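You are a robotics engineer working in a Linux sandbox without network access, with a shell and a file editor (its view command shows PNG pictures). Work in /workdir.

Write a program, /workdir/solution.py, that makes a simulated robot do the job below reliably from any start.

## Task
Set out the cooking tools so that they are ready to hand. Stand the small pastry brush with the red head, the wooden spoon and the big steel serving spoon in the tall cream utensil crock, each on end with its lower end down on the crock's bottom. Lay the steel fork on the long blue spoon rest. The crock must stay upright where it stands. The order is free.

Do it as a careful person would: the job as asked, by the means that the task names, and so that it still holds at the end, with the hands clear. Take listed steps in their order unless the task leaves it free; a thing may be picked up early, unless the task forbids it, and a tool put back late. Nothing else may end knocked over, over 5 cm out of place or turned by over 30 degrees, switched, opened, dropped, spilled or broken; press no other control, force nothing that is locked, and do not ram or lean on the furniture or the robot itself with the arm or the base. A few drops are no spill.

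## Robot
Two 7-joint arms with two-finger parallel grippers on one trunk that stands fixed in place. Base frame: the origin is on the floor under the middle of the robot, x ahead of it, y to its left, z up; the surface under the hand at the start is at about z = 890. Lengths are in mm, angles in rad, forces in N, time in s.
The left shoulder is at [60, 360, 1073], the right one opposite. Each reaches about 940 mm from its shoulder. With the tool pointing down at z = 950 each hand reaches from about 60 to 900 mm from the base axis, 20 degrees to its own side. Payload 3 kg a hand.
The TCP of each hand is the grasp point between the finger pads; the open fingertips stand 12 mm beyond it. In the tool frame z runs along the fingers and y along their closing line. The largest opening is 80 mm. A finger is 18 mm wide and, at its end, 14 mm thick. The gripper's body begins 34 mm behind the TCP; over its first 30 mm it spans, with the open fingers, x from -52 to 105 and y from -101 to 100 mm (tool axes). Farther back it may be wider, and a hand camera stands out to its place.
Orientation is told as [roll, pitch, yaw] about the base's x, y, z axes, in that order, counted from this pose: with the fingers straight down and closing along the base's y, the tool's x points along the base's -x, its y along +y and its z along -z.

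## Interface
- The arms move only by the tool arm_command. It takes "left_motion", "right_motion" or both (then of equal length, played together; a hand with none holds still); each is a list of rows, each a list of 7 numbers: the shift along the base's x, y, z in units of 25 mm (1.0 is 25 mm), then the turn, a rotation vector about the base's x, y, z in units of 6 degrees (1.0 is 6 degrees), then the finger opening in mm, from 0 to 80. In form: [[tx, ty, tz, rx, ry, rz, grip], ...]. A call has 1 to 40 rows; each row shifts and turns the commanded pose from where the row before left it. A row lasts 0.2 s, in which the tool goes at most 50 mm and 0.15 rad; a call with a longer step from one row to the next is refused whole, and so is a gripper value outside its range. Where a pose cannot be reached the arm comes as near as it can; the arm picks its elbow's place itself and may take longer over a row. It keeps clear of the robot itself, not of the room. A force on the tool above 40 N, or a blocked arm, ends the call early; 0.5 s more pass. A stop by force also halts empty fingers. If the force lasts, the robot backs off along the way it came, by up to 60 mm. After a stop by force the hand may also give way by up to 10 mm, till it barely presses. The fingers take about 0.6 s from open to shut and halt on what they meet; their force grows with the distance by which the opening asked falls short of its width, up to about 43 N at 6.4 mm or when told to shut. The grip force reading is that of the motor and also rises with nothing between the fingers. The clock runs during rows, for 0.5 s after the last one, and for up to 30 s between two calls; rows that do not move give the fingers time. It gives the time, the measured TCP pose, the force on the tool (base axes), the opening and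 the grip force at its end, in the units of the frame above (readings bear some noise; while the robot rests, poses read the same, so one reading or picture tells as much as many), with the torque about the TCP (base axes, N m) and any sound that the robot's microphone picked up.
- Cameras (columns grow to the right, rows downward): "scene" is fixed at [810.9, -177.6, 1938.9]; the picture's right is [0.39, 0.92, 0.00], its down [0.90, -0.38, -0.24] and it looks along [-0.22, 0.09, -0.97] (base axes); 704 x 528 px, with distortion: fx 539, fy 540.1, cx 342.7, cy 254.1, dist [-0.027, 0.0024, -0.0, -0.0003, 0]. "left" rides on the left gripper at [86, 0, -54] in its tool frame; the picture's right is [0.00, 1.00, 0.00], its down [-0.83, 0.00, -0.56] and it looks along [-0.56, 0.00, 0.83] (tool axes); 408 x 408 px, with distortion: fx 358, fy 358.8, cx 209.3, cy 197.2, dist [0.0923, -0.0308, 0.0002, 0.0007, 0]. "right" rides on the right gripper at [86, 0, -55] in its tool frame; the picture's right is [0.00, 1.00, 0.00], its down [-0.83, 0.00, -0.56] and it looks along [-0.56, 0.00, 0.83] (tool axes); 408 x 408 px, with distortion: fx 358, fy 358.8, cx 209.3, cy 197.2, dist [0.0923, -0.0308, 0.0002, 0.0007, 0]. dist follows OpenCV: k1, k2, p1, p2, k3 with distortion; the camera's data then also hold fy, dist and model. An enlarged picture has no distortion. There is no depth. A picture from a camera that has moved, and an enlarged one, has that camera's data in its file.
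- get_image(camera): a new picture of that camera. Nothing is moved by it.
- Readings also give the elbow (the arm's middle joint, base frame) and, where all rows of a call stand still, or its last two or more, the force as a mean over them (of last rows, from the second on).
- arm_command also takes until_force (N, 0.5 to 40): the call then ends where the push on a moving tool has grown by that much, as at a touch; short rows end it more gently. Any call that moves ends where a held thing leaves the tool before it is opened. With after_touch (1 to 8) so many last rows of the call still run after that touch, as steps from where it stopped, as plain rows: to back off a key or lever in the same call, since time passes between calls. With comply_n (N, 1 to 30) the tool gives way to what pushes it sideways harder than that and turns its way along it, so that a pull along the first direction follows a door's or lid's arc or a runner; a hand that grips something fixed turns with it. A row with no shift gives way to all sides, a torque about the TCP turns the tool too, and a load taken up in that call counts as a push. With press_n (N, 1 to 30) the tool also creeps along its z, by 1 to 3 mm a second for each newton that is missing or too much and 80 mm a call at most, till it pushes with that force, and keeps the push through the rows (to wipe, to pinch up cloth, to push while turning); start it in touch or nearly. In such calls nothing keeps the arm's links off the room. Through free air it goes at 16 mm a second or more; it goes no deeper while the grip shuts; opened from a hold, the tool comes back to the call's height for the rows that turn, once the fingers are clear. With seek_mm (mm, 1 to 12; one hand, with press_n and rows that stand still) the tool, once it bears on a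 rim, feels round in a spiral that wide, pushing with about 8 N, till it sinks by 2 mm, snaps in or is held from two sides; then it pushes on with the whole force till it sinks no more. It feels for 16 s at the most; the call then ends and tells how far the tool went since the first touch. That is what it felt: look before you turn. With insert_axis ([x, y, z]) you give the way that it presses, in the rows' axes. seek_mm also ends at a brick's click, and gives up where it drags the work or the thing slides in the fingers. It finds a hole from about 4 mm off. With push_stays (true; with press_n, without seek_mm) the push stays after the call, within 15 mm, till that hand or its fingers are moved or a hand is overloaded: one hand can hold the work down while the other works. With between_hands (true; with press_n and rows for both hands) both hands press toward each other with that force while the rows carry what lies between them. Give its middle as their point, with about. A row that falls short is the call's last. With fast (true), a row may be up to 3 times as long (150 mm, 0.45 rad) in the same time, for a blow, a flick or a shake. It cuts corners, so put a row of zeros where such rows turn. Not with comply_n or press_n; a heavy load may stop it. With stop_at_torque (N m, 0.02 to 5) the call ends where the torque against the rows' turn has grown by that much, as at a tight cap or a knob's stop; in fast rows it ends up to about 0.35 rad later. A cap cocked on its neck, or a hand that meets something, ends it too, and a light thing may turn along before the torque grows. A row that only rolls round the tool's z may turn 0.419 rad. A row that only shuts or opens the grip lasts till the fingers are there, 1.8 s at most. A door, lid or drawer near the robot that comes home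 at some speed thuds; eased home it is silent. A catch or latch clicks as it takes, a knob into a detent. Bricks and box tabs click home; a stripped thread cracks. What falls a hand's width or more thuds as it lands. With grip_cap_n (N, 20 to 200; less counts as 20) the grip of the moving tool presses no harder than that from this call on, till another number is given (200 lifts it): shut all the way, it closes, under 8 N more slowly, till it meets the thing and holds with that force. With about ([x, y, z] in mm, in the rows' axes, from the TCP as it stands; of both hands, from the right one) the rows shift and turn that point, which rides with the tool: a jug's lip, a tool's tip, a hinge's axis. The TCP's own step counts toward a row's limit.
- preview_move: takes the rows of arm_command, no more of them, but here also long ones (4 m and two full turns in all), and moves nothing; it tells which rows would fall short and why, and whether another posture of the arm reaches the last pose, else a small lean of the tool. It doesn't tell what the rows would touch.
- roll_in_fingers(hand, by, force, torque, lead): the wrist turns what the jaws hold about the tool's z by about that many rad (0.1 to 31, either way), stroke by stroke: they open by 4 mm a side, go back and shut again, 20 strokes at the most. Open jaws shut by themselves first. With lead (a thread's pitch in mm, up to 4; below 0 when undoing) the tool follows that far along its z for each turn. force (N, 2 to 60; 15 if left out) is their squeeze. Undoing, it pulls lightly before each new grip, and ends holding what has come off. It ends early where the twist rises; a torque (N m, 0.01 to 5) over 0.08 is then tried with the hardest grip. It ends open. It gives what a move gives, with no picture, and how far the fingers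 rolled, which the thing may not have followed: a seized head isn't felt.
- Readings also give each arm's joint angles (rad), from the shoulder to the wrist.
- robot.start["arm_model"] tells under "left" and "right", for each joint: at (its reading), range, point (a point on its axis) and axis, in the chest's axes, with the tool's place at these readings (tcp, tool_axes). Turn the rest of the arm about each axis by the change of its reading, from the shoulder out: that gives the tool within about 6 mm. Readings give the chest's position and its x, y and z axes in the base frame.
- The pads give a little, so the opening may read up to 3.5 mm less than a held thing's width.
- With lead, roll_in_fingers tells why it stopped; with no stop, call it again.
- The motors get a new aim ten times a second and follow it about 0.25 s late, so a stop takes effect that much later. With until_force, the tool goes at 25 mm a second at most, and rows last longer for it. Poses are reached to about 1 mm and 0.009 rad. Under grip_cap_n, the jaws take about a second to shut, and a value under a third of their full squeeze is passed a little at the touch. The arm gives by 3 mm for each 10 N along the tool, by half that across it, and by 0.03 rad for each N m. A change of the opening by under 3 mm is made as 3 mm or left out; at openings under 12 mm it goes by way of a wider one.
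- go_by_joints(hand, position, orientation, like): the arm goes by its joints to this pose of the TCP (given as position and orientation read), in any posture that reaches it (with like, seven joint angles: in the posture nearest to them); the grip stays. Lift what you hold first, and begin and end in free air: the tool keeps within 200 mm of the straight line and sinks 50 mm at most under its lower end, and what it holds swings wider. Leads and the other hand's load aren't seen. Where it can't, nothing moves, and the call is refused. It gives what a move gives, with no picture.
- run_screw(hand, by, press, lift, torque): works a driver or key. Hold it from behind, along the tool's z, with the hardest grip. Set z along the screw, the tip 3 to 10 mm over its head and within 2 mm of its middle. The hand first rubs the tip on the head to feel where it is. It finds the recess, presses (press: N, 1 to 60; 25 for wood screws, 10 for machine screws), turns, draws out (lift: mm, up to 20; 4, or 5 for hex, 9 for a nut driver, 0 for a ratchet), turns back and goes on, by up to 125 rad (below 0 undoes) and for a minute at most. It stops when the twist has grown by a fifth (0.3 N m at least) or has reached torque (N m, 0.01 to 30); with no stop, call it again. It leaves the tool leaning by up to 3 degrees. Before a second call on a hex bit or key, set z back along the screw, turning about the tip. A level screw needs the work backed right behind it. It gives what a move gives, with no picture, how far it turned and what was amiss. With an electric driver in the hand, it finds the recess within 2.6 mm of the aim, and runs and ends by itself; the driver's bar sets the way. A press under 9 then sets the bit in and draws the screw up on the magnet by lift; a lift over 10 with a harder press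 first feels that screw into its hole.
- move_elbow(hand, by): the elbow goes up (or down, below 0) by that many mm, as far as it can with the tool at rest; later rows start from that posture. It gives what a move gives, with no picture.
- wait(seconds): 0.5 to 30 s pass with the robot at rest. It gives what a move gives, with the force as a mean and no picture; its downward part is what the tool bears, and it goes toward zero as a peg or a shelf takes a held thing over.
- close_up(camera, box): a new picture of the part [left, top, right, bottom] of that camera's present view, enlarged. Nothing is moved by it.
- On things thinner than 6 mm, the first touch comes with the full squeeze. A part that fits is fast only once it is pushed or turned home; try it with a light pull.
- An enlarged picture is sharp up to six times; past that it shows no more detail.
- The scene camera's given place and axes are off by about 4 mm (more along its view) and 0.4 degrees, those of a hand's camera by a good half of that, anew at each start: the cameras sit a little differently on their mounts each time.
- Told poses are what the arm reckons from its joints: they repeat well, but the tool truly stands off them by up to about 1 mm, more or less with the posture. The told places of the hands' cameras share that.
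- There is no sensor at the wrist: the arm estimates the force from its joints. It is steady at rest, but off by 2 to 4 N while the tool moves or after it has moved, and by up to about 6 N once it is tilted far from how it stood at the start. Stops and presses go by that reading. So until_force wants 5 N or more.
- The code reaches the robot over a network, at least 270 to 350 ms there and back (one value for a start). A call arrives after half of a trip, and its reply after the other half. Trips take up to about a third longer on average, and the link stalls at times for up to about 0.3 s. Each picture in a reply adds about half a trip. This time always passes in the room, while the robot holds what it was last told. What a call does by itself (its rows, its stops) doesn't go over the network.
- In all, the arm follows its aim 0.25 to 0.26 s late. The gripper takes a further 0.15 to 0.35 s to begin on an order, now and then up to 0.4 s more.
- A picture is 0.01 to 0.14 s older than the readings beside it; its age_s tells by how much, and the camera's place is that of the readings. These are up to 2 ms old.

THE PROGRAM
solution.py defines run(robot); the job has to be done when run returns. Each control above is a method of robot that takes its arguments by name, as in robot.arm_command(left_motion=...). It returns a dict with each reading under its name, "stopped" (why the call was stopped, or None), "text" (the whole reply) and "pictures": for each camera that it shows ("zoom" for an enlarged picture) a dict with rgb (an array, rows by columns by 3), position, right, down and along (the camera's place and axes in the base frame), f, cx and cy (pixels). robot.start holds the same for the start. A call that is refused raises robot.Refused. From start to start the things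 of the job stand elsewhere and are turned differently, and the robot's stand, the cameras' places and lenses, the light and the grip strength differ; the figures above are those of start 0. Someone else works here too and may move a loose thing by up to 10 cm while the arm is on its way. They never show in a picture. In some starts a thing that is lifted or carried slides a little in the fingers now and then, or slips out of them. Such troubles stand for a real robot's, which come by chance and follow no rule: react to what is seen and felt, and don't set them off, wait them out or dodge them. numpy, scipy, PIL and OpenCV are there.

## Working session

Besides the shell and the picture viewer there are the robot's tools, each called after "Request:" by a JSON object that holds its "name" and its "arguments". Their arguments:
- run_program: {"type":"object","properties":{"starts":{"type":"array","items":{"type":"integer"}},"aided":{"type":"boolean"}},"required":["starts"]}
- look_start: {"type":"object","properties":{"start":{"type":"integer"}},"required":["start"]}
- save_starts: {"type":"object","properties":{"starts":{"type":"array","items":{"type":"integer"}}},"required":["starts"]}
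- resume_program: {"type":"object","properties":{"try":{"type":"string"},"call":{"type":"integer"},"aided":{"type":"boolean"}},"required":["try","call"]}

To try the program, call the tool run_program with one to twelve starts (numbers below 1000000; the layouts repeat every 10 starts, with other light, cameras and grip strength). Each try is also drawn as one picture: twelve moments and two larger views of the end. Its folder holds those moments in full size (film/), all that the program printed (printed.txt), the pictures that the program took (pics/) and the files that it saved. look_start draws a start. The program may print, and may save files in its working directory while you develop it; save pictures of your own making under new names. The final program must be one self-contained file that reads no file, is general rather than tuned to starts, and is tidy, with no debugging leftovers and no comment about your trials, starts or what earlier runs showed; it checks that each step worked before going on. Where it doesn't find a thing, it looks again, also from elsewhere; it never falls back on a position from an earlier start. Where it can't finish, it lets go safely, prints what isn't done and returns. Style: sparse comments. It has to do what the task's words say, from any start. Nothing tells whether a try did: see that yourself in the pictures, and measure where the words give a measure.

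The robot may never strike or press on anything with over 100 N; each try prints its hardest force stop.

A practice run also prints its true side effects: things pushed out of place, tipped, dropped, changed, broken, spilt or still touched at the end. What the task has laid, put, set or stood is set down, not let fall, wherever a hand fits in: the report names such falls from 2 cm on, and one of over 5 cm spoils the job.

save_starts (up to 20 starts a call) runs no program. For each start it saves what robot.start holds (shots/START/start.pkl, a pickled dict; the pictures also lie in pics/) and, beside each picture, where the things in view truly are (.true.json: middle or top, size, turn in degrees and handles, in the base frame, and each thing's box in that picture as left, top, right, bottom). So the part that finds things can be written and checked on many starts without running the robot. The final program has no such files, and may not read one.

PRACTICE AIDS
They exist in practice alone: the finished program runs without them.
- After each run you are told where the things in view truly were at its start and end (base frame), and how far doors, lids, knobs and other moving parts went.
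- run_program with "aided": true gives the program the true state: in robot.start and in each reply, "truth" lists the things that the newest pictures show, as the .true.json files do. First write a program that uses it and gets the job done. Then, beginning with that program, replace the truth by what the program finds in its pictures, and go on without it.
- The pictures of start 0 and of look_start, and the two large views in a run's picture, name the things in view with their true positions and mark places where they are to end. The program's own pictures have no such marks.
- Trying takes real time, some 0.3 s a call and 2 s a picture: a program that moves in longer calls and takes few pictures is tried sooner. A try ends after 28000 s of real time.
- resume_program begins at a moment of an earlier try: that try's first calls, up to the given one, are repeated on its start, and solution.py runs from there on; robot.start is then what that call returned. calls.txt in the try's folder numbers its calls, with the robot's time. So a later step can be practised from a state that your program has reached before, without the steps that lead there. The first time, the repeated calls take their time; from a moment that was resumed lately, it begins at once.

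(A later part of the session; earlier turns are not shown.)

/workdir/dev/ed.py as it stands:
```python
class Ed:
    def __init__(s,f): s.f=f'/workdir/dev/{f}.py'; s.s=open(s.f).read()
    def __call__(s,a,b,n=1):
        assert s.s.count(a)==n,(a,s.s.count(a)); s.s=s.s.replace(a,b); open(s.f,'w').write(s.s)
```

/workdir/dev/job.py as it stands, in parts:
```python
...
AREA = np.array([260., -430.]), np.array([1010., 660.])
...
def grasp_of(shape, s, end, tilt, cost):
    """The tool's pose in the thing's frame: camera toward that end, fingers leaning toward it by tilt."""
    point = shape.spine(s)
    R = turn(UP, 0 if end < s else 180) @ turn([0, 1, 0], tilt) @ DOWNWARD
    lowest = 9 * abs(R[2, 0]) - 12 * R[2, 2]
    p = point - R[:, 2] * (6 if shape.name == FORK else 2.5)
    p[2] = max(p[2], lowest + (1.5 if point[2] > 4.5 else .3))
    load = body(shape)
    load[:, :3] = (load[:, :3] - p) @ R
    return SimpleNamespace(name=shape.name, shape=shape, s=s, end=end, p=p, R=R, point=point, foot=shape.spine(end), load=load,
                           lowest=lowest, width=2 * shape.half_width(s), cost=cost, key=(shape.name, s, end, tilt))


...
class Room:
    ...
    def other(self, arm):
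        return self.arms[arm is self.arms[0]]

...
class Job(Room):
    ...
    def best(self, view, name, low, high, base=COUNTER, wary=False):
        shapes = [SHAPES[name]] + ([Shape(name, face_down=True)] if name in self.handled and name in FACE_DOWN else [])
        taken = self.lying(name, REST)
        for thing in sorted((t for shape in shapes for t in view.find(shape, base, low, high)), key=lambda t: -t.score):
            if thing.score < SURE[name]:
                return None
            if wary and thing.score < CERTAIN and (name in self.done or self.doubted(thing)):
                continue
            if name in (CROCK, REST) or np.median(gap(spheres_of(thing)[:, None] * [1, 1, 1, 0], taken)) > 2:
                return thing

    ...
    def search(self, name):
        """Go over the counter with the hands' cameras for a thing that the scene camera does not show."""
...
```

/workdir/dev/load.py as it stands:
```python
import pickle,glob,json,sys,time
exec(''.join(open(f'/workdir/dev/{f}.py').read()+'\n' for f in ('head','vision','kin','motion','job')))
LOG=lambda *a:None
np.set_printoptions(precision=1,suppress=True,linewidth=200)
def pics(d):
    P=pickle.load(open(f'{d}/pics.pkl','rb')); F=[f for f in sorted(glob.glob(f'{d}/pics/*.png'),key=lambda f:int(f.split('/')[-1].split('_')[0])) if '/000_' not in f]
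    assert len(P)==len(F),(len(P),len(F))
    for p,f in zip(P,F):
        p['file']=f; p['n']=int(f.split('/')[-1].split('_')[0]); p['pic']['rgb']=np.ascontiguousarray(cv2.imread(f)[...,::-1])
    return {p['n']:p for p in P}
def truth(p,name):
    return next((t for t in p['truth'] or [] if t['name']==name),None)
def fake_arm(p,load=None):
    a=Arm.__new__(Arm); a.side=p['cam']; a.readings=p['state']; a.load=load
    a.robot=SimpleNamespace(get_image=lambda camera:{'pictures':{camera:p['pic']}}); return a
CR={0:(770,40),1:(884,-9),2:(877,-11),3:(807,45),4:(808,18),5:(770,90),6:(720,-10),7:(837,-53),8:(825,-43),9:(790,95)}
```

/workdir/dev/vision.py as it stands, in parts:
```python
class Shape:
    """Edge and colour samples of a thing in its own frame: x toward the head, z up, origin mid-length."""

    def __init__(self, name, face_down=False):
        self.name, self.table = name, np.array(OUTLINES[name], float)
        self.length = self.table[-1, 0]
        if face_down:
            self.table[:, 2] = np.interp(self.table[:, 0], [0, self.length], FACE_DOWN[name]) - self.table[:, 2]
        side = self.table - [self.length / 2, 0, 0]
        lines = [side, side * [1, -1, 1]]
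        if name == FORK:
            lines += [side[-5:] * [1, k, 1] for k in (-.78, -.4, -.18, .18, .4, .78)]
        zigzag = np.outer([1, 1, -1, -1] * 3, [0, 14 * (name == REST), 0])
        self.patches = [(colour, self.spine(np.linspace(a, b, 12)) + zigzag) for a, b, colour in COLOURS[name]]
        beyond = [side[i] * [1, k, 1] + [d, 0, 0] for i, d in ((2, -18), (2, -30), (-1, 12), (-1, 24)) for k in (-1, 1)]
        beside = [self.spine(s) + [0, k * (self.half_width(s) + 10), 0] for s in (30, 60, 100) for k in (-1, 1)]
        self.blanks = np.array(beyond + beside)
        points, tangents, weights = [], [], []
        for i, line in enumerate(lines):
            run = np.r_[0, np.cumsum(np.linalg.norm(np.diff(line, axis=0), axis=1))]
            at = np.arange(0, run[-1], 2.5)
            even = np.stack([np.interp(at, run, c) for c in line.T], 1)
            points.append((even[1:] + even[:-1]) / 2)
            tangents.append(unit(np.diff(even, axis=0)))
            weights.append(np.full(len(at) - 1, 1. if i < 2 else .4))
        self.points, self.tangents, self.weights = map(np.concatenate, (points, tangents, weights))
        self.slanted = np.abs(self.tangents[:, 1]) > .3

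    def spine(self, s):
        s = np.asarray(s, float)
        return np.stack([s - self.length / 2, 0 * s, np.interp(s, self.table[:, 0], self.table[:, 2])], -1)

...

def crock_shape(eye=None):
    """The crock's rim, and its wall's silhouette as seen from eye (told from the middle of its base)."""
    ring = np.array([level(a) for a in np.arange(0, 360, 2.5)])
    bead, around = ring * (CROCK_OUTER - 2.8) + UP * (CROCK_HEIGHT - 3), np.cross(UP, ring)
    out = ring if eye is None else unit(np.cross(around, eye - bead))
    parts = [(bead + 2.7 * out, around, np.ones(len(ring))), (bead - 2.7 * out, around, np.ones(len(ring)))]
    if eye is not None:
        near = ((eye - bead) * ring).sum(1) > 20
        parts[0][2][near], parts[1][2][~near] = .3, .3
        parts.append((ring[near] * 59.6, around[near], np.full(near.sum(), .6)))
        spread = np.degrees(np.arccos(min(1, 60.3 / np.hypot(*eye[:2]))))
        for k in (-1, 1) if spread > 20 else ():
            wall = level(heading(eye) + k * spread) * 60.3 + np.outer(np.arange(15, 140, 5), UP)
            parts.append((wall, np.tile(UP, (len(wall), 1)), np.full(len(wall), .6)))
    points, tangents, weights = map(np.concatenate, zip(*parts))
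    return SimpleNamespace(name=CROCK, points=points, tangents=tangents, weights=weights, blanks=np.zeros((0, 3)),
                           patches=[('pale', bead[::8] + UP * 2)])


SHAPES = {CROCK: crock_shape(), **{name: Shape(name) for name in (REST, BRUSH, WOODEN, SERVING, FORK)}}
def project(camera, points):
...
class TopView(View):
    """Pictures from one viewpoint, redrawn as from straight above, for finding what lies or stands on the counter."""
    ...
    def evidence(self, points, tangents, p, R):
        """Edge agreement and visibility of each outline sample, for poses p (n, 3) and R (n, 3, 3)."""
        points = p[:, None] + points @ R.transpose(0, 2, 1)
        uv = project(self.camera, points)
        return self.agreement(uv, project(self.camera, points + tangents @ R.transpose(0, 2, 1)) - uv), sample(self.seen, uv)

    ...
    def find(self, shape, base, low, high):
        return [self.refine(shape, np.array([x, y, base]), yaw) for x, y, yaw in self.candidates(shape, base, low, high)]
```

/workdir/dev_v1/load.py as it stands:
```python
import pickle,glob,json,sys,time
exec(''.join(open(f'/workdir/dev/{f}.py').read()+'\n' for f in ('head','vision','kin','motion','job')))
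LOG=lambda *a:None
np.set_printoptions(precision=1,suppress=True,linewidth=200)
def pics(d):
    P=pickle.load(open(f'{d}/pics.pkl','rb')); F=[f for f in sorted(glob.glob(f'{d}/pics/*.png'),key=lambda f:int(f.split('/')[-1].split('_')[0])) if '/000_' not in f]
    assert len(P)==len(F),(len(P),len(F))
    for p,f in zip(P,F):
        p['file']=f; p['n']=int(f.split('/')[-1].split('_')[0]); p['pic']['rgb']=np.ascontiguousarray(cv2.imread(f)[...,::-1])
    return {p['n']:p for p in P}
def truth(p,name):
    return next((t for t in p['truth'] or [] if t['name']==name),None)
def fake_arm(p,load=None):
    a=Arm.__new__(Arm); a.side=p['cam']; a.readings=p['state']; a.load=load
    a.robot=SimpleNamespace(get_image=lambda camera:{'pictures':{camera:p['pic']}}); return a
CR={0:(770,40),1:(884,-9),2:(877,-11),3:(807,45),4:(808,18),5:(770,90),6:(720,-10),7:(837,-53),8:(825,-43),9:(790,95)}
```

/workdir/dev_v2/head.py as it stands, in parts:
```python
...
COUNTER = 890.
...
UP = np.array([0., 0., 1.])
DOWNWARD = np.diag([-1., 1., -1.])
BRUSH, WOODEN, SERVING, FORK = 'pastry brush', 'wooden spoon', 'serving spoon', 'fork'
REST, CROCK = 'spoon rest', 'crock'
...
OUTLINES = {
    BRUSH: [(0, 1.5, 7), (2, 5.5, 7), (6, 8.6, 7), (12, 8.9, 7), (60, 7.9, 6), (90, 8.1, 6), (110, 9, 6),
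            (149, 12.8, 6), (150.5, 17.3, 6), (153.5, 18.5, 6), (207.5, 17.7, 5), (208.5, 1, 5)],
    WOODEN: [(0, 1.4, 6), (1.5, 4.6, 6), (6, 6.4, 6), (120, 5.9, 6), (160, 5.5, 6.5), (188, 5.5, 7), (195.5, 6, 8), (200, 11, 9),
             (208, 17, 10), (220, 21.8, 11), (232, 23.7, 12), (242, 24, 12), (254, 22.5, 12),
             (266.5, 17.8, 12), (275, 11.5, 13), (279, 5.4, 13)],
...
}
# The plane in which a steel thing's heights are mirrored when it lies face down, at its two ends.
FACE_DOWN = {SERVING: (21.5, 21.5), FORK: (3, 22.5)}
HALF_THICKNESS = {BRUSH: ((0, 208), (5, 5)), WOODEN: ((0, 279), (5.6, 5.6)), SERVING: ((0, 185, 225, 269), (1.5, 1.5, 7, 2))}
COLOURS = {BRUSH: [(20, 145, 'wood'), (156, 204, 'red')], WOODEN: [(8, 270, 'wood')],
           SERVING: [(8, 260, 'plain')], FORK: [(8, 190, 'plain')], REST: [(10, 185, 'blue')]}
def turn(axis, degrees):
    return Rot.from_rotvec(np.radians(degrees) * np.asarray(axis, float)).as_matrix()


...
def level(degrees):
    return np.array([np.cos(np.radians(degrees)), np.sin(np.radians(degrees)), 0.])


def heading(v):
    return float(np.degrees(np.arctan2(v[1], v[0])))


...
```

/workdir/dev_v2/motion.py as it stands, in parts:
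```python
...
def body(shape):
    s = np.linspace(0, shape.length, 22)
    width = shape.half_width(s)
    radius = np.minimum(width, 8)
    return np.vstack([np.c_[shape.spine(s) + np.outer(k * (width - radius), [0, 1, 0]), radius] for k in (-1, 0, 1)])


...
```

```bash
cd /workdir && cat > dev/slips.py <<'E'
import sys,re
for d in sys.argv[1:]:
    try: L=open(d+'/log.txt').read().split('\n')
    except: continue
    for i,l in enumerate(L):
        if 'held thing left' in l or ('SETBACK' in l and 'slipped' in l and not any('held thing left' in x for x in L[i-6:i])):
            k=max(j for j in range(i) if L[j].startswith('## plan')) if any(x.startswith('## plan') for x in L[:i]) else 0
            name=L[k][8:13]
            pk=[x for x in L[k:i] if x.startswith('## width')]
            g=[x for x in L[k:i] if re.match(r'\d+ arm_command',x)]
            j=max(j for j in range(k,i) if L[j].startswith('## width')) if pk else k
            p0=re.search(r'p=\[.*?\]',L[j-2] if L[j-2][0].isdigit() else L[j-1])
            mv=[x.strip()[6:110] for x in L[i-3:i+40] if 'moved '+name in x]
            c=l if l[0].isdigit() else next(x for x in L[i::-1] if x[0].isdigit())
            print(d[5:],name,p0 and p0[0],c.split()[1][:6],re.search(r'p=\[.*?\]',c)[0],re.findall(r'row \d+',c),mv[-1][5:] if mv else None)
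E
python3 dev/slips.py runs/00[6-9]* runs/01*; python3 dev/scores.py runs/011*; python3 dev/sheet.py 2>/dev/null; cat dev/sheet.py; ls runs/011_start59/pics | grep png | sed -n 1,40p | tr '\n' ' '
```

```text
007_start1 fork  p=[468.8, -187.2, 904.6] arm_co p=[468.8, -186.8, 953.3] ['row 5'] c=[475.0, -180.0, 901.0] yaw=-135.0 tilt=0 z=[890.0, 912.0] h=[[495.0, -161.0, 897.0]]
008_start4 servi p=[372.1, 429.9, 912.3] arm_co p=[372.2, 429.9, 954.1] ['row 4'] None
008_start6 servi p=[531.1, 231.4, 911.9] arm_co p=[531.5, 232.2, 996.8] ['row 7'] ng spoon c=[493.0, 246.0, 901.0] yaw=-24.0 tilt=17 z=[882.0, 921.0] h=[[458.0, 262.0, 901.0]]
008_start9 pastr p=[612.6, 241.4, 906.7] go_by_ p=[658.2, 219.7, 1059.5] [] y brush c=[643.0, 193.0, 896.0] yaw=-95.0 tilt=0 z=[890.0, 901.0] h=[[646.0, 231.0, 895.0]]
009_start25 fork  p=[435.0, -135.6, 906.5] arm_co p=[434.7, -135.8, 980.4] ['row 6'] c=[443.0, -107.0, 901.0] yaw=-121.0 tilt=0 z=[890.0, 912.0] h=[[457.0, -83.0, 897.0]]
009_start25 fork  p=[441.4, -126.1, 906.1] arm_co p=[440.7, -126.3, 983.5] ['row 7'] c=[443.0, -107.0, 901.0] yaw=-121.0 tilt=0 z=[890.0, 912.0] h=[[457.0, -83.0, 897.0]]
009_start25 pastr p=[396.4, 223.7, 906.7] arm_co p=[463.7, 231.5, 1104.3] ['row 8'] y brush c=[556.0, 244.0, 895.0] yaw=-146.0 tilt=179 z=[888.0, 902.0] h=[[588.0, 266.0, 895.0]]
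009_start26 pastr p=[578.7, 103.7, 904.5] arm_co p=[579.1, 103.4, 974.7] ['row 6'] y brush c=[507.0, 77.0, 896.0] yaw=26.0 tilt=0 z=[890.0, 901.0] h=[[472.0, 60.0, 895.0]]
009_start26 pastr p=[583.9, 115.7, 904.5] arm_co p=[584.3, 115.5, 972.2] ['row 6'] y brush c=[511.0, 77.0, 896.0] yaw=23.0 tilt=0 z=[890.0, 901.0] h=[[476.0, 62.0, 895.0]]
009_start26 woode p=[544.6, -99.6, 906.1] arm_co p=[544.3, -99.7, 955.6] ['row 5'] n spoon c=[500.0, -104.0, 898.0] yaw=-1.0 tilt=12 z=[885.0, 911.0] h=[[445.0, -102.0, 896.0]]
009_start33 servi p=[547.5, 317.5, 912.3] arm_co p=[547.1, 317.1, 979.0] ['row 6'] None
009_start39 fork  p=[543.2, -185.0, 906.1] arm_co p=[543.0, -184.2, 980.9] ['row 6'] c=[553.0, -194.0, 901.0] yaw=165.0 tilt=0 z=[890.0, 912.0] h=[[579.0, -201.0, 897.0]]
009_start39 servi p=[460.3, 185.7, 911.8] go_by_ p=[529.0, 150.0, 1047.7] [] ng spoon c=[531.0, 185.0, 901.0] yaw=-104.0 tilt=12 z=[884.0, 918.0] h=[[541.0, 221.0, 901.0]]
009_start39 servi p=[521.4, 145.5, 912.0] arm_co p=[521.2, 146.3, 1001.8] ['row 7'] ng spoon c=[531.0, 185.0, 901.0] yaw=-104.0 tilt=12 z=[884.0, 918.0] h=[[541.0, 221.0, 901.0]]
010_start40 servi p=[499.3, 384.0, 912.2] arm_co p=[562.5, 410.0, 1105.8] [] ng spoon c=[576.0, 295.0, 901.0] yaw=111.0 tilt=2 z=[889.0, 912.0] h=[[590.0, 261.0, 900.0]]
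010_start40 servi p=[562.2, 330.8, 912.8] arm_co p=[599.6, 364.6, 1101.8] [] ng spoon c=[623.0, 333.0, 901.0] yaw=86.0 tilt=17 z=[882.0, 921.0] h=[[620.0, 296.0, 901.0]]
010_start41 fork  p=[515.1, -148.8, 906.4] arm_co p=[553.8, -164.8, 1111.5] [] c=[576.0, 58.0, 892.0] yaw=162.0 tilt=175 z=[872.0, 912.0] h=[[603.0, 49.0, 893.0]]
010_start41 fork  p=[506.1, -49.4, 906.4] arm_co p=[521.7, -1.1, 1112.0] [] c=[576.0, 58.0, 892.0] yaw=162.0 tilt=175 z=[872.0, 912.0] h=[[603.0, 49.0, 893.0]]
010_start41 pastr p=[403.9, 338.6, 905.7] arm_co p=[404.2, 338.1, 965.9] ['row 5'] y brush c=[421.0, 256.0, 896.0] yaw=102.0 tilt=0 z=[890.0, 901.0] h=[[429.0, 218.0, 895.0]]
010_start41 woode p=[441.1, 21.1, 905.8] arm_co p=[880.5, 30.6, 1260.5] ['row 15'] n spoon c=[969.0, 136.0, 905.0] yaw=3.0 tilt=170 z=[882.0, 929.0] h=[[913.0, 133.0, 902.0]]
010_start41 servi p=[582.6, 184.6, 911.9] go_by_ p=[583.3, 184.1, 1002.9] [] ng spoon c=[581.0, 234.0, 901.0] yaw=-82.0 tilt=1 z=[889.0, 912.0] h=[[576.0, 271.0, 900.0]]
010_start41 servi p=[589.3, 198.9, 912.7] arm_co p=[589.0, 198.5, 954.6] ['row 4'] ng spoon c=[581.0, 234.0, 901.0] yaw=-82.0 tilt=1 z=[889.0, 912.0] h=[[576.0, 271.0, 900.0]]
010_start42 servi p=[439.1, 166.4, 912.5] arm_co p=[473.6, 183.5, 1102.2] [] ng spoon c=[596.0, 116.0, 901.0] yaw=65.0 tilt=14 z=[883.0, 920.0] h=[[581.0, 82.0, 901.0]]
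010_start47 fork  p=[433.0, -189.8, 906.0] arm_co p=[511.3, -81.9, 1110.4] [] c=[553.0, -145.0, 905.0] yaw=35.0 tilt=4 z=[888.0, 922.0] h=[[530.0, -160.0, 903.0]]
010_start47 fork  p=[523.0, -164.1, 903.3] arm_co p=[495.0, -89.9, 1110.8] [] c=[487.0, -144.0, 901.0] yaw=57.0 tilt=0 z=[890.0, 912.0] h=[[472.0, -167.0, 897.0]]
010_start49 servi p=[460.2, 184.8, 912.0] arm_co p=[544.7, 142.0, 1103.2] [] ng spoon c=[585.0, 205.0, 905.0] yaw=-153.0 tilt=17 z=[880.0, 930.0] h=[[618.0, 222.0, 906.0]]
010_start49 servi p=[549.1, 191.3, 912.4] arm_co p=[508.0, 218.3, 1107.7] [] ng spoon c=[621.0, 196.0, 905.0] yaw=-130.0 tilt=11 z=[883.0, 928.0] h=[[646.0, 224.0, 907.0]]
010_start49 servi p=[592.8, 167.9, 912.1] arm_co p=[605.1, 146.0, 1097.0] [] ng spoon c=[628.0, 223.0, 901.0] yaw=-122.0 tilt=14 z=[883.0, 920.0] h=[[647.0, 255.0, 901.0]]
011_start59 fork  p=[541.0, -184.6, 906.2] arm_co p=[540.9, -184.0, 996.8] ['row 7'] c=[562.0, -210.0, 899.0] yaw=166.0 tilt=99 z=[880.0, 918.0] h=[[589.0, -213.0, 898.0]]
above      crock    n= 32 low [0.46, 0.57, 0.62, 0.62] med 0.69 high [0.81, 0.83, 0.86]
laid       fork     n=  9 low [0.45, 0.55, 0.63, 0.77] med 1.25 high [1.55, 1.6, 1.73]
laid       pastry b n=  1 low [2.21] med 2.21 high [2.21]
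near       fork     n= 10 low [0.61, 0.66, 0.66, 0.68] med 0.7 high [0.71, 0.72, 0.73]
near       pastry b n= 12 low [0.06, 0.75, 0.78, 0.84] med 0.86 high [0.93, 0.93, 0.94]
near       serving  n= 10 low [0.65, 0.67, 0.68, 0.7] med 0.72 high [0.73, 0.74, 0.83]
near       spoon re n=  9 low [0.77, 0.8, 0.82, 0.86] med 0.86 high [0.91, 0.93, 0.97]
near       wooden s n= 10 low [0.91, 0.91, 0.92, 0.92] med 0.92 high [0.93, 0.93, 0.94]
nearmargin fork     n= 10 low [0.05, 0.05, 0.05, 0.06] med 0.07 high [0.1, 0.11, 0.11]
nearmargin pastry b n= 12 low [-0.09, 0.07, 0.07, 0.08] med 0.22 high [0.27, 0.27, 0.29]
nearmargin serving  n= 10 low [0.03, 0.04, 0.05, 0.07] med 0.07 high [0.08, 0.08, 0.09]
nearmargin spoon re n=  9 low [0.77, 0.8, 0.82, 0.86] med 0.86 high [0.91, 0.93, 0.97]
nearmargin wooden s n= 10 low [0.14, 0.15, 0.16, 0.16] med 0.17 high [0.18, 0.18, 0.18]
pivot      pastry b n= 13 low [-4.0, -4.0, -4.0, 2.0] med 2.0 high [12.0, 14.0, 30.0]
pivot      serving  n= 10 low [4.0, 6.0, 8.0, 8.0] med 9.0 high [12.0, 12.0, 14.0]
pivot      wooden s n= 10 low [-4.0, -2.0, 0.0, 0.0] med 2.0 high [2.0, 4.0, 8.0]
shift               n= 20 low [-4.7, -2.31, -1.94, -1.56] med -0.3 high [1.58, 1.96, 2.34]
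sight      crock    n= 45 low [0.45, 0.48, 0.53, 0.53] med 0.64 high [0.76, 0.77, 0.8]
sight      fork     n= 19 low [0.62, 0.65, 0.69, 0.69] med 0.8 high [0.9, 0.91, 0.91]
sight      pastry b n= 12 low [0.84, 0.85, 0.86, 0.87] med 0.88 high [0.89, 0.9, 0.91]
sight      serving  n= 10 low [0.68, 0.68, 0.69, 0.7] med 0.72 high [0.76, 0.78, 0.78]
sight      spoon re n= 21 low [0.57, 0.65, 0.66, 0.66] med 0.81 high [0.91, 0.92, 0.92]
sight      wooden s n= 10 low [0.88, 0.89, 0.89, 0.89] med 0.9 high [0.91, 0.91, 0.92]
standing   pastry b n= 33 low [0.47, 0.48, 0.51, 0.56] med 0.69 high [0.77, 0.77, 0.82]
standing   serving  n= 13 low [0.34, 0.41, 0.44, 0.46] med 0.48 high [0.55, 0.56, 0.6]
standing   wooden s n= 23 low [0.52, 0.58, 0.59, 0.61] med 0.74 high [0.82, 0.83, 0.84]
stood      pastry b n= 12 low [-1.85, 1.34, 1.54, 2.04] med 4.38 high [11.98, 18.44, 28.84]
stood      serving  n= 10 low [-11.87, -5.47, -3.04, -2.59] med -1.02 high [1.13, 1.23, 8.93]
stood      wooden s n= 10 low [-3.27, 0.73, 1.43, 1.56] med 1.84 high [2.56, 4.56, 7.23]
survey     crock    n= 27 low [0.62, 0.62, 0.62, 0.64] med 0.78 high [0.86, 0.86, 0.87]
survey     fork     n= 10 low [0.71, 0.73, 0.73, 0.77] med 0.78 high [0.81, 0.81, 0.86]
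survey     pastry b n= 14 low [0.86, 0.86, 0.87, 0.88] med 0.9 high [0.91, 0.91, 0.91]
survey     serving  n= 14 low [0.76, 0.77, 0.78, 0.79] med 0.8 high [0.83, 0.83, 0.83]
survey     spoon re n= 27 low [0.82, 0.84, 0.85, 0.85] med 0.94 high [0.96, 0.96, 0.96]
survey     wooden s n= 14 low [0.9, 0.9, 0.91, 0.92] med 0.92 high [0.94, 0.94, 0.94]
width      fork     n= 10 low [1.3, 1.3, 1.4, 1.5] med 1.5 high [1.6, 1.7, 1.9]
width      pastry b n= 11 low [-1.05, -1.04, -1.04, -1.04] med -0.94 high [-0.75, -0.75, -0.74]
width      serving  n= 10 low [0.98, 0.98, 1.08, 1.08] med 1.23 high [1.38, 1.58, 1.78]
width      wooden s n= 10 low [-1.6, -1.5, -1.4, -1.4] med -1.3 high [-1.2, -1.2, -1.2]
import sys,cv2,numpy as np,glob
d=sys.argv[1]; names=sys.argv[3:]; cols=int(sys.argv[2]); ims=[]
for n in names:
    f=glob.glob(f'{d}/pics/{int(n):03d}_*.png')[0]; im=cv2.imread(f); h,w=im.shape[:2]; im=cv2.resize(im,(408,int(h*408/w)),interpolation=cv2.INTER_AREA); im=cv2.copyMakeBorder(im,0,408-im.shape[0],0,0,0)
    cv2.putText(im,n,(4,16),0,.5,(0,255,255),1); ims.append(im)
while len(ims)%cols: ims.append(ims[0]*0)
cv2.imwrite('/tmp/sheet.png',np.vstack([np.hstack(ims[i:i+cols]) for i in range(0,len(ims),cols)]))
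000_left.png 000_right.png 000_scene.png 004_zoom.png 005_zoom.png 006_zoom.png 007_zoom.png 010_left.png 013_right.png 017_left.png 022_right.png 025_right.png 029_right.png 034_right.png 039_zoom.png 040_zoom.png 041_zoom.png 042_zoom.png 046_right.png 049_right.png 051_right.png 054_right.png 056_right.png 059_right.png 063_left.png 067_right.png 071_left.png 075_right.png 079_left.png 081_left.png 084_left.png 086_left.png 089_zoom.png 090_zoom.png 091_zoom.png 092_zoom.png 095_left.png 098_left.png 103_left.png 105_zoom.png 
```

```bash
cd /workdir && cat > /tmp/a.py <<'E'
exec(open('/workdir/dev/load.py').read())
P=pics('runs/011_start59'); ims=[]
for n in (39,40,41,42,51,54,59,67,75):
    p=P[n]; uv=project(p['pic'],np.array([562,-210,899.])); print(n,uv,p['pic']['rgb'].shape,truth(p,'fork'))
    if 0<uv[0]<p['pic']['rgb'].shape[1] and 0<uv[1]<p['pic']['rgb'].shape[0]:
        im=cv2.getRectSubPix(p['pic']['rgb'],(300,300),tuple(map(float,uv))); ims.append(cv2.resize(im,None,fx=1.6,fy=1.6,interpolation=cv2.INTER_CUBIC)[...,::-1])
cv2.imwrite('/tmp/sheet.png',np.hstack(ims[:3]))
E
python3 /tmp/a.py | cut -c1-330
```

```text
39 [377.5 404. ] (525, 704, 3) {'name': 'fork', 'centre': [562.0, -210.0, 899.0], 'size': [195.0, 25.0, 22.0], 'yaw': 166.0, 'tilt': 99, 'foot_top_z': [880.0, 918.0], 'handles': [[589.0, -213.0, 898.0]]}
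40 [377.4 -36.6] (525, 704, 3) {'name': 'fork', 'centre': [562.0, -210.0, 899.0], 'size': [195.0, 25.0, 22.0], 'yaw': 166.0, 'tilt': 99, 'foot_top_z': [880.0, 918.0], 'handles': [[589.0, -213.0, 898.0]]}
41 [-234.6  404.7] (525, 704, 3) {'name': 'fork', 'centre': [562.0, -210.0, 899.0], 'size': [195.0, 25.0, 22.0], 'yaw': 166.0, 'tilt': 99, 'foot_top_z': [880.0, 918.0], 'handles': [[589.0, -213.0, 898.0]]}
42 [-234.8  -36. ] (525, 704, 3) {'name': 'fork', 'centre': [562.0, -210.0, 899.0], 'size': [195.0, 25.0, 22.0], 'yaw': 166.0, 'tilt': 99, 'foot_top_z': [880.0, 918.0], 'handles': [[589.0, -213.0, 898.0]]}
51 [-116.2  114.5] (408, 408, 3) {'name': 'fork', 'centre': [562.0, -210.0, 899.0], 'size': [195.0, 25.0, 22.0], 'yaw': 166.0, 'tilt': 99, 'foot_top_z': [880.0, 918.0], 'handles': [[589.0, -213.0, 898.0]]}
54 [ -56.2 -127.8] (408, 408, 3) {'name': 'fork', 'centre': [562.0, -210.0, 899.0], 'size': [195.0, 25.0, 22.0], 'yaw': 166.0, 'tilt': 99, 'foot_top_z': [880.0, 918.0], 'handles': [[589.0, -213.0, 898.0]]}
59 [186.9 278.1] (408, 408, 3) {'name': 'fork', 'centre': [562.0, -210.0, 899.0], 'size': [195.0, 25.0, 22.0], 'yaw': 166.0, 'tilt': 99, 'foot_top_z': [880.0, 918.0], 'handles': [[589.0, -213.0, 898.0]]}
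67 [257.6  84.4] (408, 408, 3) {'name': 'fork', 'centre': [562.0, -210.0, 899.0], 'size': [195.0, 25.0, 22.0], 'yaw': 166.0, 'tilt': 99, 'foot_top_z': [880.0, 918.0], 'handles': [[589.0, -213.0, 898.0]]}
75 [ 379.2 -465. ] (408, 408, 3) {'name': 'fork', 'centre': [562.0, -210.0, 899.0], 'size': [195.0, 25.0, 22.0], 'yaw': 166.0, 'tilt': 99, 'foot_top_z': [880.0, 918.0], 'handles': [[589.0, -213.0, 898.0]]}
```

View /tmp/sheet.png

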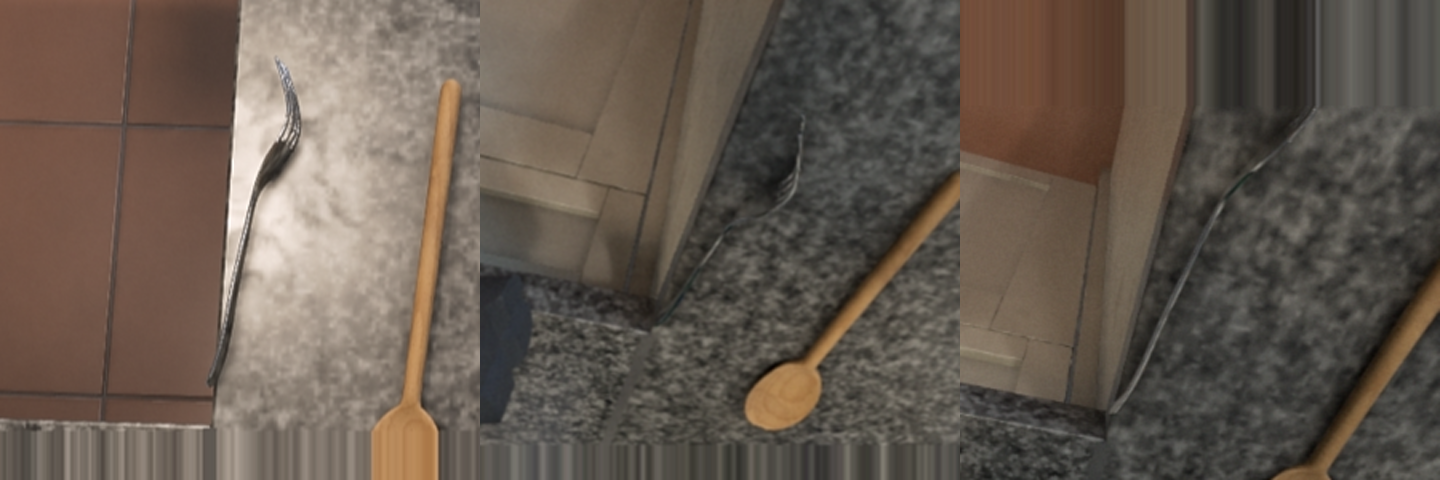

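```bash
cd /workdir && mkdir -p dev_v3 && cp dev/{head,vision,kin,motion,job}.py dev_v3/ && python3 - <<'E'
exec(open('dev/ed.py').read())
h=Ed('head')
h("""# The plane in which a steel thing's heights are mirrored when it lies face down, at its two ends.
FACE_DOWN = {SERVING: (21.5, 21.5), FORK: (3, 22.5)}
HALF_THICKNESS = {BRUSH: ((0, 208), (5, 5)), WOODEN: ((0, 279), (5.6, 5.6)), SERVING: ((0, 185, 225, 269), (1.5, 1.5, 7, 2))}
""","""# Other ways to lie after a fall: the roll in degrees, and how far that lifts the two ends.
ROLLS = {BRUSH: [(90, 8.5, 20)], SERVING: [(180, 21.5, 21.5)], FORK: [(180, 3, 22.5), (101, 5.4, 14.7), (-101, 5.4, 14.7)]}
HALF_THICKNESS = {BRUSH: ((0, 208), (5, 5)), WOODEN: ((0, 279), (5.6, 5.6)), SERVING: ((0, 185, 225, 269), (1.5, 1.5, 7, 2)),
                  FORK: ((0, 196), (1.3, 1)), REST: ((0, 196), (2, 2))}
""")
s=h.s; a=s.index("    def __init__(self, name, face_down=False):"); b=s.index("        points, tangents, weights = [], [], []")
h(s[a:b],"""    def __init__(self, name, roll=0, *lift):
        self.name, self.table = name, np.array(OUTLINES[name], float)
        self.length, self.lift = self.table[-1, 0], lift or (0, 0)
        self.cos, self.sin = level(roll)[:2]
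        self.on_edge = abs(self.sin) > .5
        knots = self.table[:, 0]
        lines = [self.surface(knots, k) for k in (1, -1)]
        if self.on_edge:
            lines = [line + np.outer(k * np.interp(knots, *HALF_THICKNESS[name]), [0, 1, 0]) for line in lines for k in (1, -1)]
        elif name == FORK:
            lines += [self.surface(knots[-5:], k) for k in (-.78, -.4, -.18, .18, .4, .78)]
        zigzag = np.outer([1, 1, -1, -1] * 3, [0, 14 * (name == REST), 0])
        self.patches = [(colour, self.spine(np.linspace(a, b, 12)) + zigzag) for a, b, colour in COLOURS[name]]
        beyond = [lines[k][i] + [d, 0, 0] for i, d in ((2, -18), (2, -30), (-1, 12), (-1, 24)) for k in (0, 1)]
        beside = [self.spine(s) + [0, k * (self.half_width(s) + 10), 0] for s in (30, 60, 100) for k in (-1, 1)]
        self.blanks = np.array(beyond + beside)
""")
s=h.s; a=s.index("    def spine(self, s):"); b=s.index("def crock_shape")
h(s[a:b],'''    def surface(self, s, across):
        """Points at s from the handle's end, across going from -1 at one edge to 1 at the other."""
        y, z = across * np.interp(s, self.table[:, 0], self.table[:, 1]), np.interp(s, self.table[:, 0], self.table[:, 2])
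        return np.stack([s - self.length / 2, y * self.cos - (z - 8) * self.sin,
                         y * self.sin + z * self.cos + np.interp(s, (0, self.length), self.lift)], -1)

    def spine(self, s):
        return self.surface(s, 0)

    def half_width(self, s):
        return np.interp(s, *HALF_THICKNESS[self.name]) if self.on_edge else np.interp(s, self.table[:, 0], self.table[:, 1])


''')
m=Ed('motion')
m("""    width = shape.half_width(s)
    radius = np.minimum(width, 8)
    return np.vstack([np.c_[shape.spine(s) + np.outer(k * (width - radius), [0, 1, 0]), radius] for k in (-1, 0, 1)])
""","""    radius = np.minimum(shape.half_width(s), 8)
    across = np.maximum(0, 1 - radius / np.interp(s, shape.table[:, 0], shape.table[:, 1]))
    return np.vstack([np.c_[shape.surface(s, k * across), radius] for k in (-1, 0, 1)])
""")
j=Ed('job')
j("""    R = turn(UP, 0 if end < s else 180) @ turn([0, 1, 0], tilt) @ DOWNWARD
""","""    R = turn(UP, heading((shape.spine(s + 8) - shape.spine(s - 8)) * (s - end))) @ turn([0, 1, 0], tilt) @ DOWNWARD
""")
j("""        shapes = [SHAPES[name]] + ([Shape(name, face_down=True)] if name in self.handled and name in FACE_DOWN else [])
""","""        shapes = [SHAPES[name]] + [Shape(name, *roll) for roll in ROLLS.get(name, ()) if name in self.handled]
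""")
E
cat > dev/t22.py <<'E'
exec(open('/workdir/dev/load.py').read())
P=pics('runs/011_start59')
def show(view,low,high):
    for r in [(0,)]+ROLLS[FORK]:
        t0=time.time(); F=sorted(view.find(Shape(FORK,*r),COUNTER,low,high),key=lambda t:-t.score)
        print('  roll',r[0],[(t.p[:2].round(0).tolist(),round(t.yaw),round(t.fit,2),round(t.score,2)) for t in F[:3]],round(time.time()-t0,1))
show(TopView([P[n]['pic'] for n in (39,40,41,42)],AREA[0]-140,AREA[1]+180,898),*AREA)
c=np.array([562,-210,890.])
for n in (59,67): print(n); show(TopView([P[n]['pic']],c-260,c+260,898),c-120,c+120)
E
python3 dev/t22.py
```

```text
  roll 0 [([471.0, 237.0], 55, np.float64(0.54), np.float64(0.43)), ([452.0, 205.0], -122, np.float64(0.55), np.float64(0.41)), ([784.0, 190.0], -1, np.float64(0.44), np.float64(0.36))] 1.0Traceback (most recent call last):
  File "<stdin>", line 11, in <module>
ValueError: substring not found
Traceback (most recent call last):
  File "/workdir/dev/t22.py", line 7, in <module>
    show(TopView([P[n]['pic'] for n in (39,40,41,42)],AREA[0]-140,AREA[1]+180,898),*AREA)
    ~~~~^^^^^^^^^^^^^^^^^^^^^^^^^^^^^^^^^^^^^^^^^^^^^^^^^^^^^^^^^^^^^^^^^^^^^^^^^^^^^^^^^
  File "/workdir/dev/t22.py", line 5, in show
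    t0=time.time(); F=sorted(view.find(Shape(FORK,*r),COUNTER,low,high),key=lambda t:-t.score)
                                       ~~~~~^^^^^^^^^
TypeError: Shape.__init__() takes from 2 to 3 positional arguments but 5 were given
```

```bash
cd /workdir && for f in head vision kin motion job; do diff dev_v3/$f.py dev/$f.py; done; grep -n "class Shape" dev/*.py
```

```text
33,35c33,36
< # The plane in which a steel thing's heights are mirrored when it lies face down, at its two ends.
< FACE_DOWN = {SERVING: (21.5, 21.5), FORK: (3, 22.5)}
< HALF_THICKNESS = {BRUSH: ((0, 208), (5, 5)), WOODEN: ((0, 279), (5.6, 5.6)), SERVING: ((0, 185, 225, 269), (1.5, 1.5, 7, 2))}
---
> # Other ways to lie after a fall: the roll in degrees, and how far that lifts the two ends.
> ROLLS = {BRUSH: [(90, 8.5, 20)], SERVING: [(180, 21.5, 21.5)], FORK: [(180, 3, 22.5), (101, 5.4, 14.7), (-101, 5.4, 14.7)]}
> HALF_THICKNESS = {BRUSH: ((0, 208), (5, 5)), WOODEN: ((0, 279), (5.6, 5.6)), SERVING: ((0, 185, 225, 269), (1.5, 1.5, 7, 2)),
>                   FORK: ((0, 196), (1.3, 1)), REST: ((0, 196), (2, 2))}
dev/vision.py:2:class Shape:
```

```bash
cd /workdir && python3 - <<'E'
exec(open('dev/ed.py').read())
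Ed('head')(""", REST: ((0, 196), (2, 2))}""","}")
h=Ed('vision')
s=h.s; a=s.index("    def __init__(self, name, face_down=False):"); b=s.index("        points, tangents, weights = [], [], []")
h(s[a:b],"""    def __init__(self, name, roll=0, *lift):
        self.name, self.table = name, np.array(OUTLINES[name], float)
        self.length, self.lift = self.table[-1, 0], lift or (0, 0)
        self.cos, self.sin = level(roll)[:2]
        self.on_edge = abs(self.sin) > .5
        knots = self.table[:, 0]
        lines = [self.surface(knots, k) for k in (1, -1)]
        if self.on_edge:
            lines = [line + np.outer(k * self.half_width(knots), [0, 1, 0]) for line in lines for k in (1, -1)]
        elif name == FORK:
            lines += [self.surface(knots[-5:], k) for k in (-.78, -.4, -.18, .18, .4, .78)]
        zigzag = np.outer([1, 1, -1, -1] * 3, [0, 14 * (name == REST), 0])
        self.patches = [(colour, self.spine(np.linspace(a, b, 12)) + zigzag) for a, b, colour in COLOURS[name]]
        beyond = [lines[k][i] + [d, 0, 0] for i, d in ((2, -18), (2, -30), (-1, 12), (-1, 24)) for k in (0, 1)]
        beside = [self.spine(s) + [0, k * (self.half_width(s) + 10), 0] for s in (30, 60, 100) for k in (-1, 1)]
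        self.blanks = np.array(beyond + beside)
""")
s=h.s; a=s.index("    def spine(self, s):"); b=s.index("def crock_shape")
h(s[a:b],'''    def surface(self, s, across):
        """Points at s from the handle's end, across going from -1 at one edge to 1 at the other."""
        y, z = across * np.interp(s, self.table[:, 0], self.table[:, 1]), np.interp(s, self.table[:, 0], self.table[:, 2])
        return np.stack([s - self.length / 2, y * self.cos - (z - 8) * self.sin,
                         y * self.sin + z * self.cos + np.interp(s, (0, self.length), self.lift)], -1)

    def spine(self, s):
        return self.surface(s, 0)

    def half_width(self, s):
        return np.interp(s, *HALF_THICKNESS[self.name]) if self.on_edge else np.interp(s, self.table[:, 0], self.table[:, 1])


''')
h("weights.append(np.full(len(at) - 1, 1. if i < 2 else .4))","weights.append(np.full(len(at) - 1, 1. if i < 2 or self.on_edge else .4))")
m=Ed('motion')
m("""    width = shape.half_width(s)
    radius = np.minimum(width, 8)
    return np.vstack([np.c_[shape.spine(s) + np.outer(k * (width - radius), [0, 1, 0]), radius] for k in (-1, 0, 1)])
""","""    radius = np.minimum(shape.half_width(s), 8)
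    across = np.maximum(0, 1 - radius / np.interp(s, shape.table[:, 0], shape.table[:, 1]))
    return np.vstack([np.c_[shape.surface(s, k * across), radius] for k in (-1, 0, 1)])
""")
j=Ed('job')
j("""    R = turn(UP, 0 if end < s else 180) @ turn([0, 1, 0], tilt) @ DOWNWARD
""","""    R = turn(UP, heading((shape.spine(s + 8) - shape.spine(s - 8)) * (s - end))) @ turn([0, 1, 0], tilt) @ DOWNWARD
""")
j("""        shapes = [SHAPES[name]] + ([Shape(name, face_down=True)] if name in self.handled and name in FACE_DOWN else [])
""","""        shapes = [SHAPES[name]] + [Shape(name, *roll) for roll in ROLLS.get(name, ()) if name in self.handled]
""")
E
sed -i 's/round(t.fit,2),round(t.score,2)/round(float(t.fit),2),round(float(t.score),2)/' dev/t22.py; python3 dev/t22.py
```

```text
  roll 0 [([471.0, 237.0], 55, 0.54, 0.43), ([452.0, 205.0], -122, 0.55, 0.41), ([784.0, 190.0], -1, 0.44, 0.36)] 1.0
  roll 180 [([450.0, 205.0], -123, 0.57, 0.39), ([963.0, -414.0], -178, 0.56, 0.37), ([600.0, -217.0], 175, 0.49, 0.36)] 0.6
  roll 101 [([894.0, 301.0], -84, 0.71, 0.57), ([851.0, -79.0], 165, 0.65, 0.48), ([734.0, 191.0], -7, 0.47, 0.47)] 0.8
  roll -101 [([552.0, -204.0], 165, 0.77, 0.75), ([457.0, 211.0], -131, 0.65, 0.64), ([704.0, 160.0], -85, 0.61, 0.61)] 0.8
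59
  roll 0 [([470.0, -231.0], -4, 0.34, 0.29), ([571.0, -236.0], -177, 0.39, 0.24), ([574.0, -115.0], 179, 0.43, 0.23)] 0.5
  roll 180 [([577.0, -208.0], 172, 0.3, 0.26), ([519.0, -230.0], 2, 0.43, 0.25), ([491.0, -229.0], 5, 0.39, 0.22)] 0.4
  roll 101 [([563.0, -229.0], 3, 0.51, 0.38), ([538.0, -228.0], 3, 0.5, 0.34), ([511.0, -226.0], 7, 0.46, 0.29)] 0.5
  roll -101 [([562.0, -209.0], 166, 0.6, 0.6), ([578.0, -209.0], 163, 0.42, 0.37), ([539.0, -260.0], -1, 0.44, 0.32)] 0.5
67
  roll 0 [([563.0, -213.0], 171, 0.47, 0.33), ([624.0, -223.0], 177, 0.33, 0.18), ([653.0, -125.0], 172, 0.35, 0.18)] 0.5
  roll 180 [([563.0, -212.0], 171, 0.49, 0.39), ([586.0, -212.0], 167, 0.33, 0.28), ([661.0, -296.0], -90, 0.3, 0.25)] 0.4
  roll 101 [([571.0, -227.0], 3, 0.47, 0.32), ([576.0, -213.0], 176, 0.46, 0.3), ([648.0, -223.0], -5, 0.45, 0.3)] 0.5
  roll -101 [([561.0, -207.0], 165, 0.71, 0.57), ([630.0, -123.0], -20, 0.49, 0.44), ([584.0, -212.0], 166, 0.48, 0.3)] 0.5
```

```bash
cd /workdir && cat > dev/t23.py <<'E'
exec(open('/workdir/dev/load.py').read())
# on-edge fork: per-part agreement of true and false candidates
def parts(view,t):
    R=turn(UP,t.yaw); sh=t.shape
    a=view.evidence(sh.points,sh.tangents,t.p[None],R[None])[0][0]; s=sh.points[:,0]+98
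    return [float(a[(s>lo)&(s<hi)].mean()) for lo,hi in ((0,55),(55,112),(118,145),(145,168),(168,196))]
out=[]
for d in sys.argv[1:]:
    P=pics(d); Z=[p for p in P.values() if p['asked']=='scene']
    groups=[[p for p in Z if p['call']<=7]]
    if d.endswith('011_start59'): groups.append([P[n] for n in (39,40,41,42)])
    for g in groups:
        v=TopView([p['pic'] for p in g],AREA[0]-140,AREA[1]+180,898)
        for r in ROLLS[FORK][1:]:
            for t in v.find(Shape(FORK,*r),COUNTER,*AREA): out.append((float(t.score),float(t.fit),d[-2:],'scene',r[0],t.p[:2].round(0).tolist(),round(t.yaw),parts(v,t)))
    if d.endswith('011_start59'):
        c=np.array([562,-210,890.])
        for n in (59,67):
            v=TopView([P[n]['pic']],c-260,c+260,898)
            for r in ROLLS[FORK][1:]:
                for t in v.find(Shape(FORK,*r),COUNTER,c-120,c+120): out.append((float(t.score),float(t.fit),d[-2:],'hand',r[0],t.p[:2].round(0).tolist(),round(t.yaw),parts(v,t)))
pickle.dump(out,open('/tmp/edge.pkl','wb'))
E
python3 dev/t23.py runs/011_start5* runs/009_start2[0-5]; python3 - <<'E'
import pickle,numpy as np
o=pickle.load(open('/tmp/edge.pkl','rb'))
for key in (lambda t:t[0],lambda t:min(t[-1])):
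    for t in sorted(o,key=key)[::-1][:16]: print(round(t[0],2),round(t[1],2),*t[2:7],np.round(t[7],2))
    print()
E
```

```text
0.75 0.77 59 scene -101 [552.0, -204.0] 165 [0.77 0.89 0.82 0.66 0.55]
0.72 0.72 25 scene 101 [596.0, 7.0] 10 [0.79 0.87 0.59 0.64 0.54]
0.67 0.67 23 scene 101 [780.0, -42.0] 116 [0.57 0.61 0.76 0.76 0.86]
0.67 0.67 53 scene 101 [786.0, -42.0] 114 [0.71 0.45 0.75 0.8  0.87]
0.65 0.71 58 scene 101 [595.0, -76.0] 9 [0.75 0.78 0.62 0.62 0.75]
0.64 0.65 59 scene -101 [457.0, 211.0] -131 [0.74 0.83 0.32 0.31 0.75]
0.64 0.65 59 scene -101 [457.0, 211.0] -131 [0.74 0.83 0.32 0.31 0.75]
0.63 0.63 20 scene -101 [450.0, -149.0] -136 [0.68 0.66 0.69 0.56 0.51]
0.62 0.75 23 scene -101 [801.0, -108.0] 106 [0.8  0.71 0.84 0.58 0.7 ]
0.61 0.61 56 scene -101 [508.0, 228.0] -33 [0.69 0.78 0.18 0.44 0.68]
0.61 0.61 59 scene -101 [704.0, 160.0] -85 [0.7  0.26 0.77 0.76 0.82]
0.61 0.61 53 scene -101 [550.0, 314.0] 36 [0.67 0.77 0.24 0.5  0.65]
0.6 0.64 59 scene -101 [702.0, 169.0] -87 [0.79 0.31 0.81 0.74 0.76]
0.6 0.73 56 scene 101 [842.0, 187.0] -84 [0.87 0.89 0.6  0.4  0.55]
0.6 0.67 57 scene -101 [358.0, 305.0] -116 [0.82 0.83 0.22 0.37 0.71]
0.6 0.6 59 hand -101 [562.0, -209.0] 166 [0.59 0.69 0.23 0.75 0.71]

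0.39 0.74 25 scene -101 [543.0, 1.0] 6 [0.65 0.75 0.84 0.77 0.72]
0.55 0.74 20 scene -101 [636.0, -135.0] 84 [0.81 0.76 0.63 0.64 0.76]
0.65 0.71 58 scene 101 [595.0, -76.0] 9 [0.75 0.78 0.62 0.62 0.75]
0.62 0.75 23 scene -101 [801.0, -108.0] 106 [0.8  0.71 0.84 0.58 0.7 ]
0.67 0.67 23 scene 101 [780.0, -42.0] 116 [0.57 0.61 0.76 0.76 0.86]
0.48 0.69 52 scene 101 [693.0, -188.0] -76 [0.56 0.87 0.6  0.63 0.71]
0.75 0.77 59 scene -101 [552.0, -204.0] 165 [0.77 0.89 0.82 0.66 0.55]
0.48 0.7 59 scene 101 [854.0, -25.0] 5 [0.55 0.85 0.68 0.63 0.78]
0.54 0.74 59 scene -101 [850.0, -79.0] -15 [0.55 0.88 0.69 0.72 0.89]
0.49 0.64 56 scene -101 [644.0, 83.0] -94 [0.76 0.55 0.71 0.7  0.55]
0.52 0.74 59 scene -101 [850.0, -79.0] -15 [0.54 0.89 0.7  0.71 0.86]
0.53 0.75 58 scene 101 [789.0, -252.0] 98 [0.54 0.88 0.8  0.82 0.77]
0.43 0.68 54 scene -101 [302.0, 529.0] -97 [0.58 0.84 0.54 0.77 0.57]
0.72 0.72 25 scene 101 [596.0, 7.0] 10 [0.79 0.87 0.59 0.64 0.54]
0.45 0.71 59 scene 101 [854.0, -25.0] 6 [0.53 0.87 0.68 0.64 0.79]
0.44 0.61 55 scene -101 [432.0, -170.0] -109 [0.64 0.6  0.7  0.55 0.52]
```

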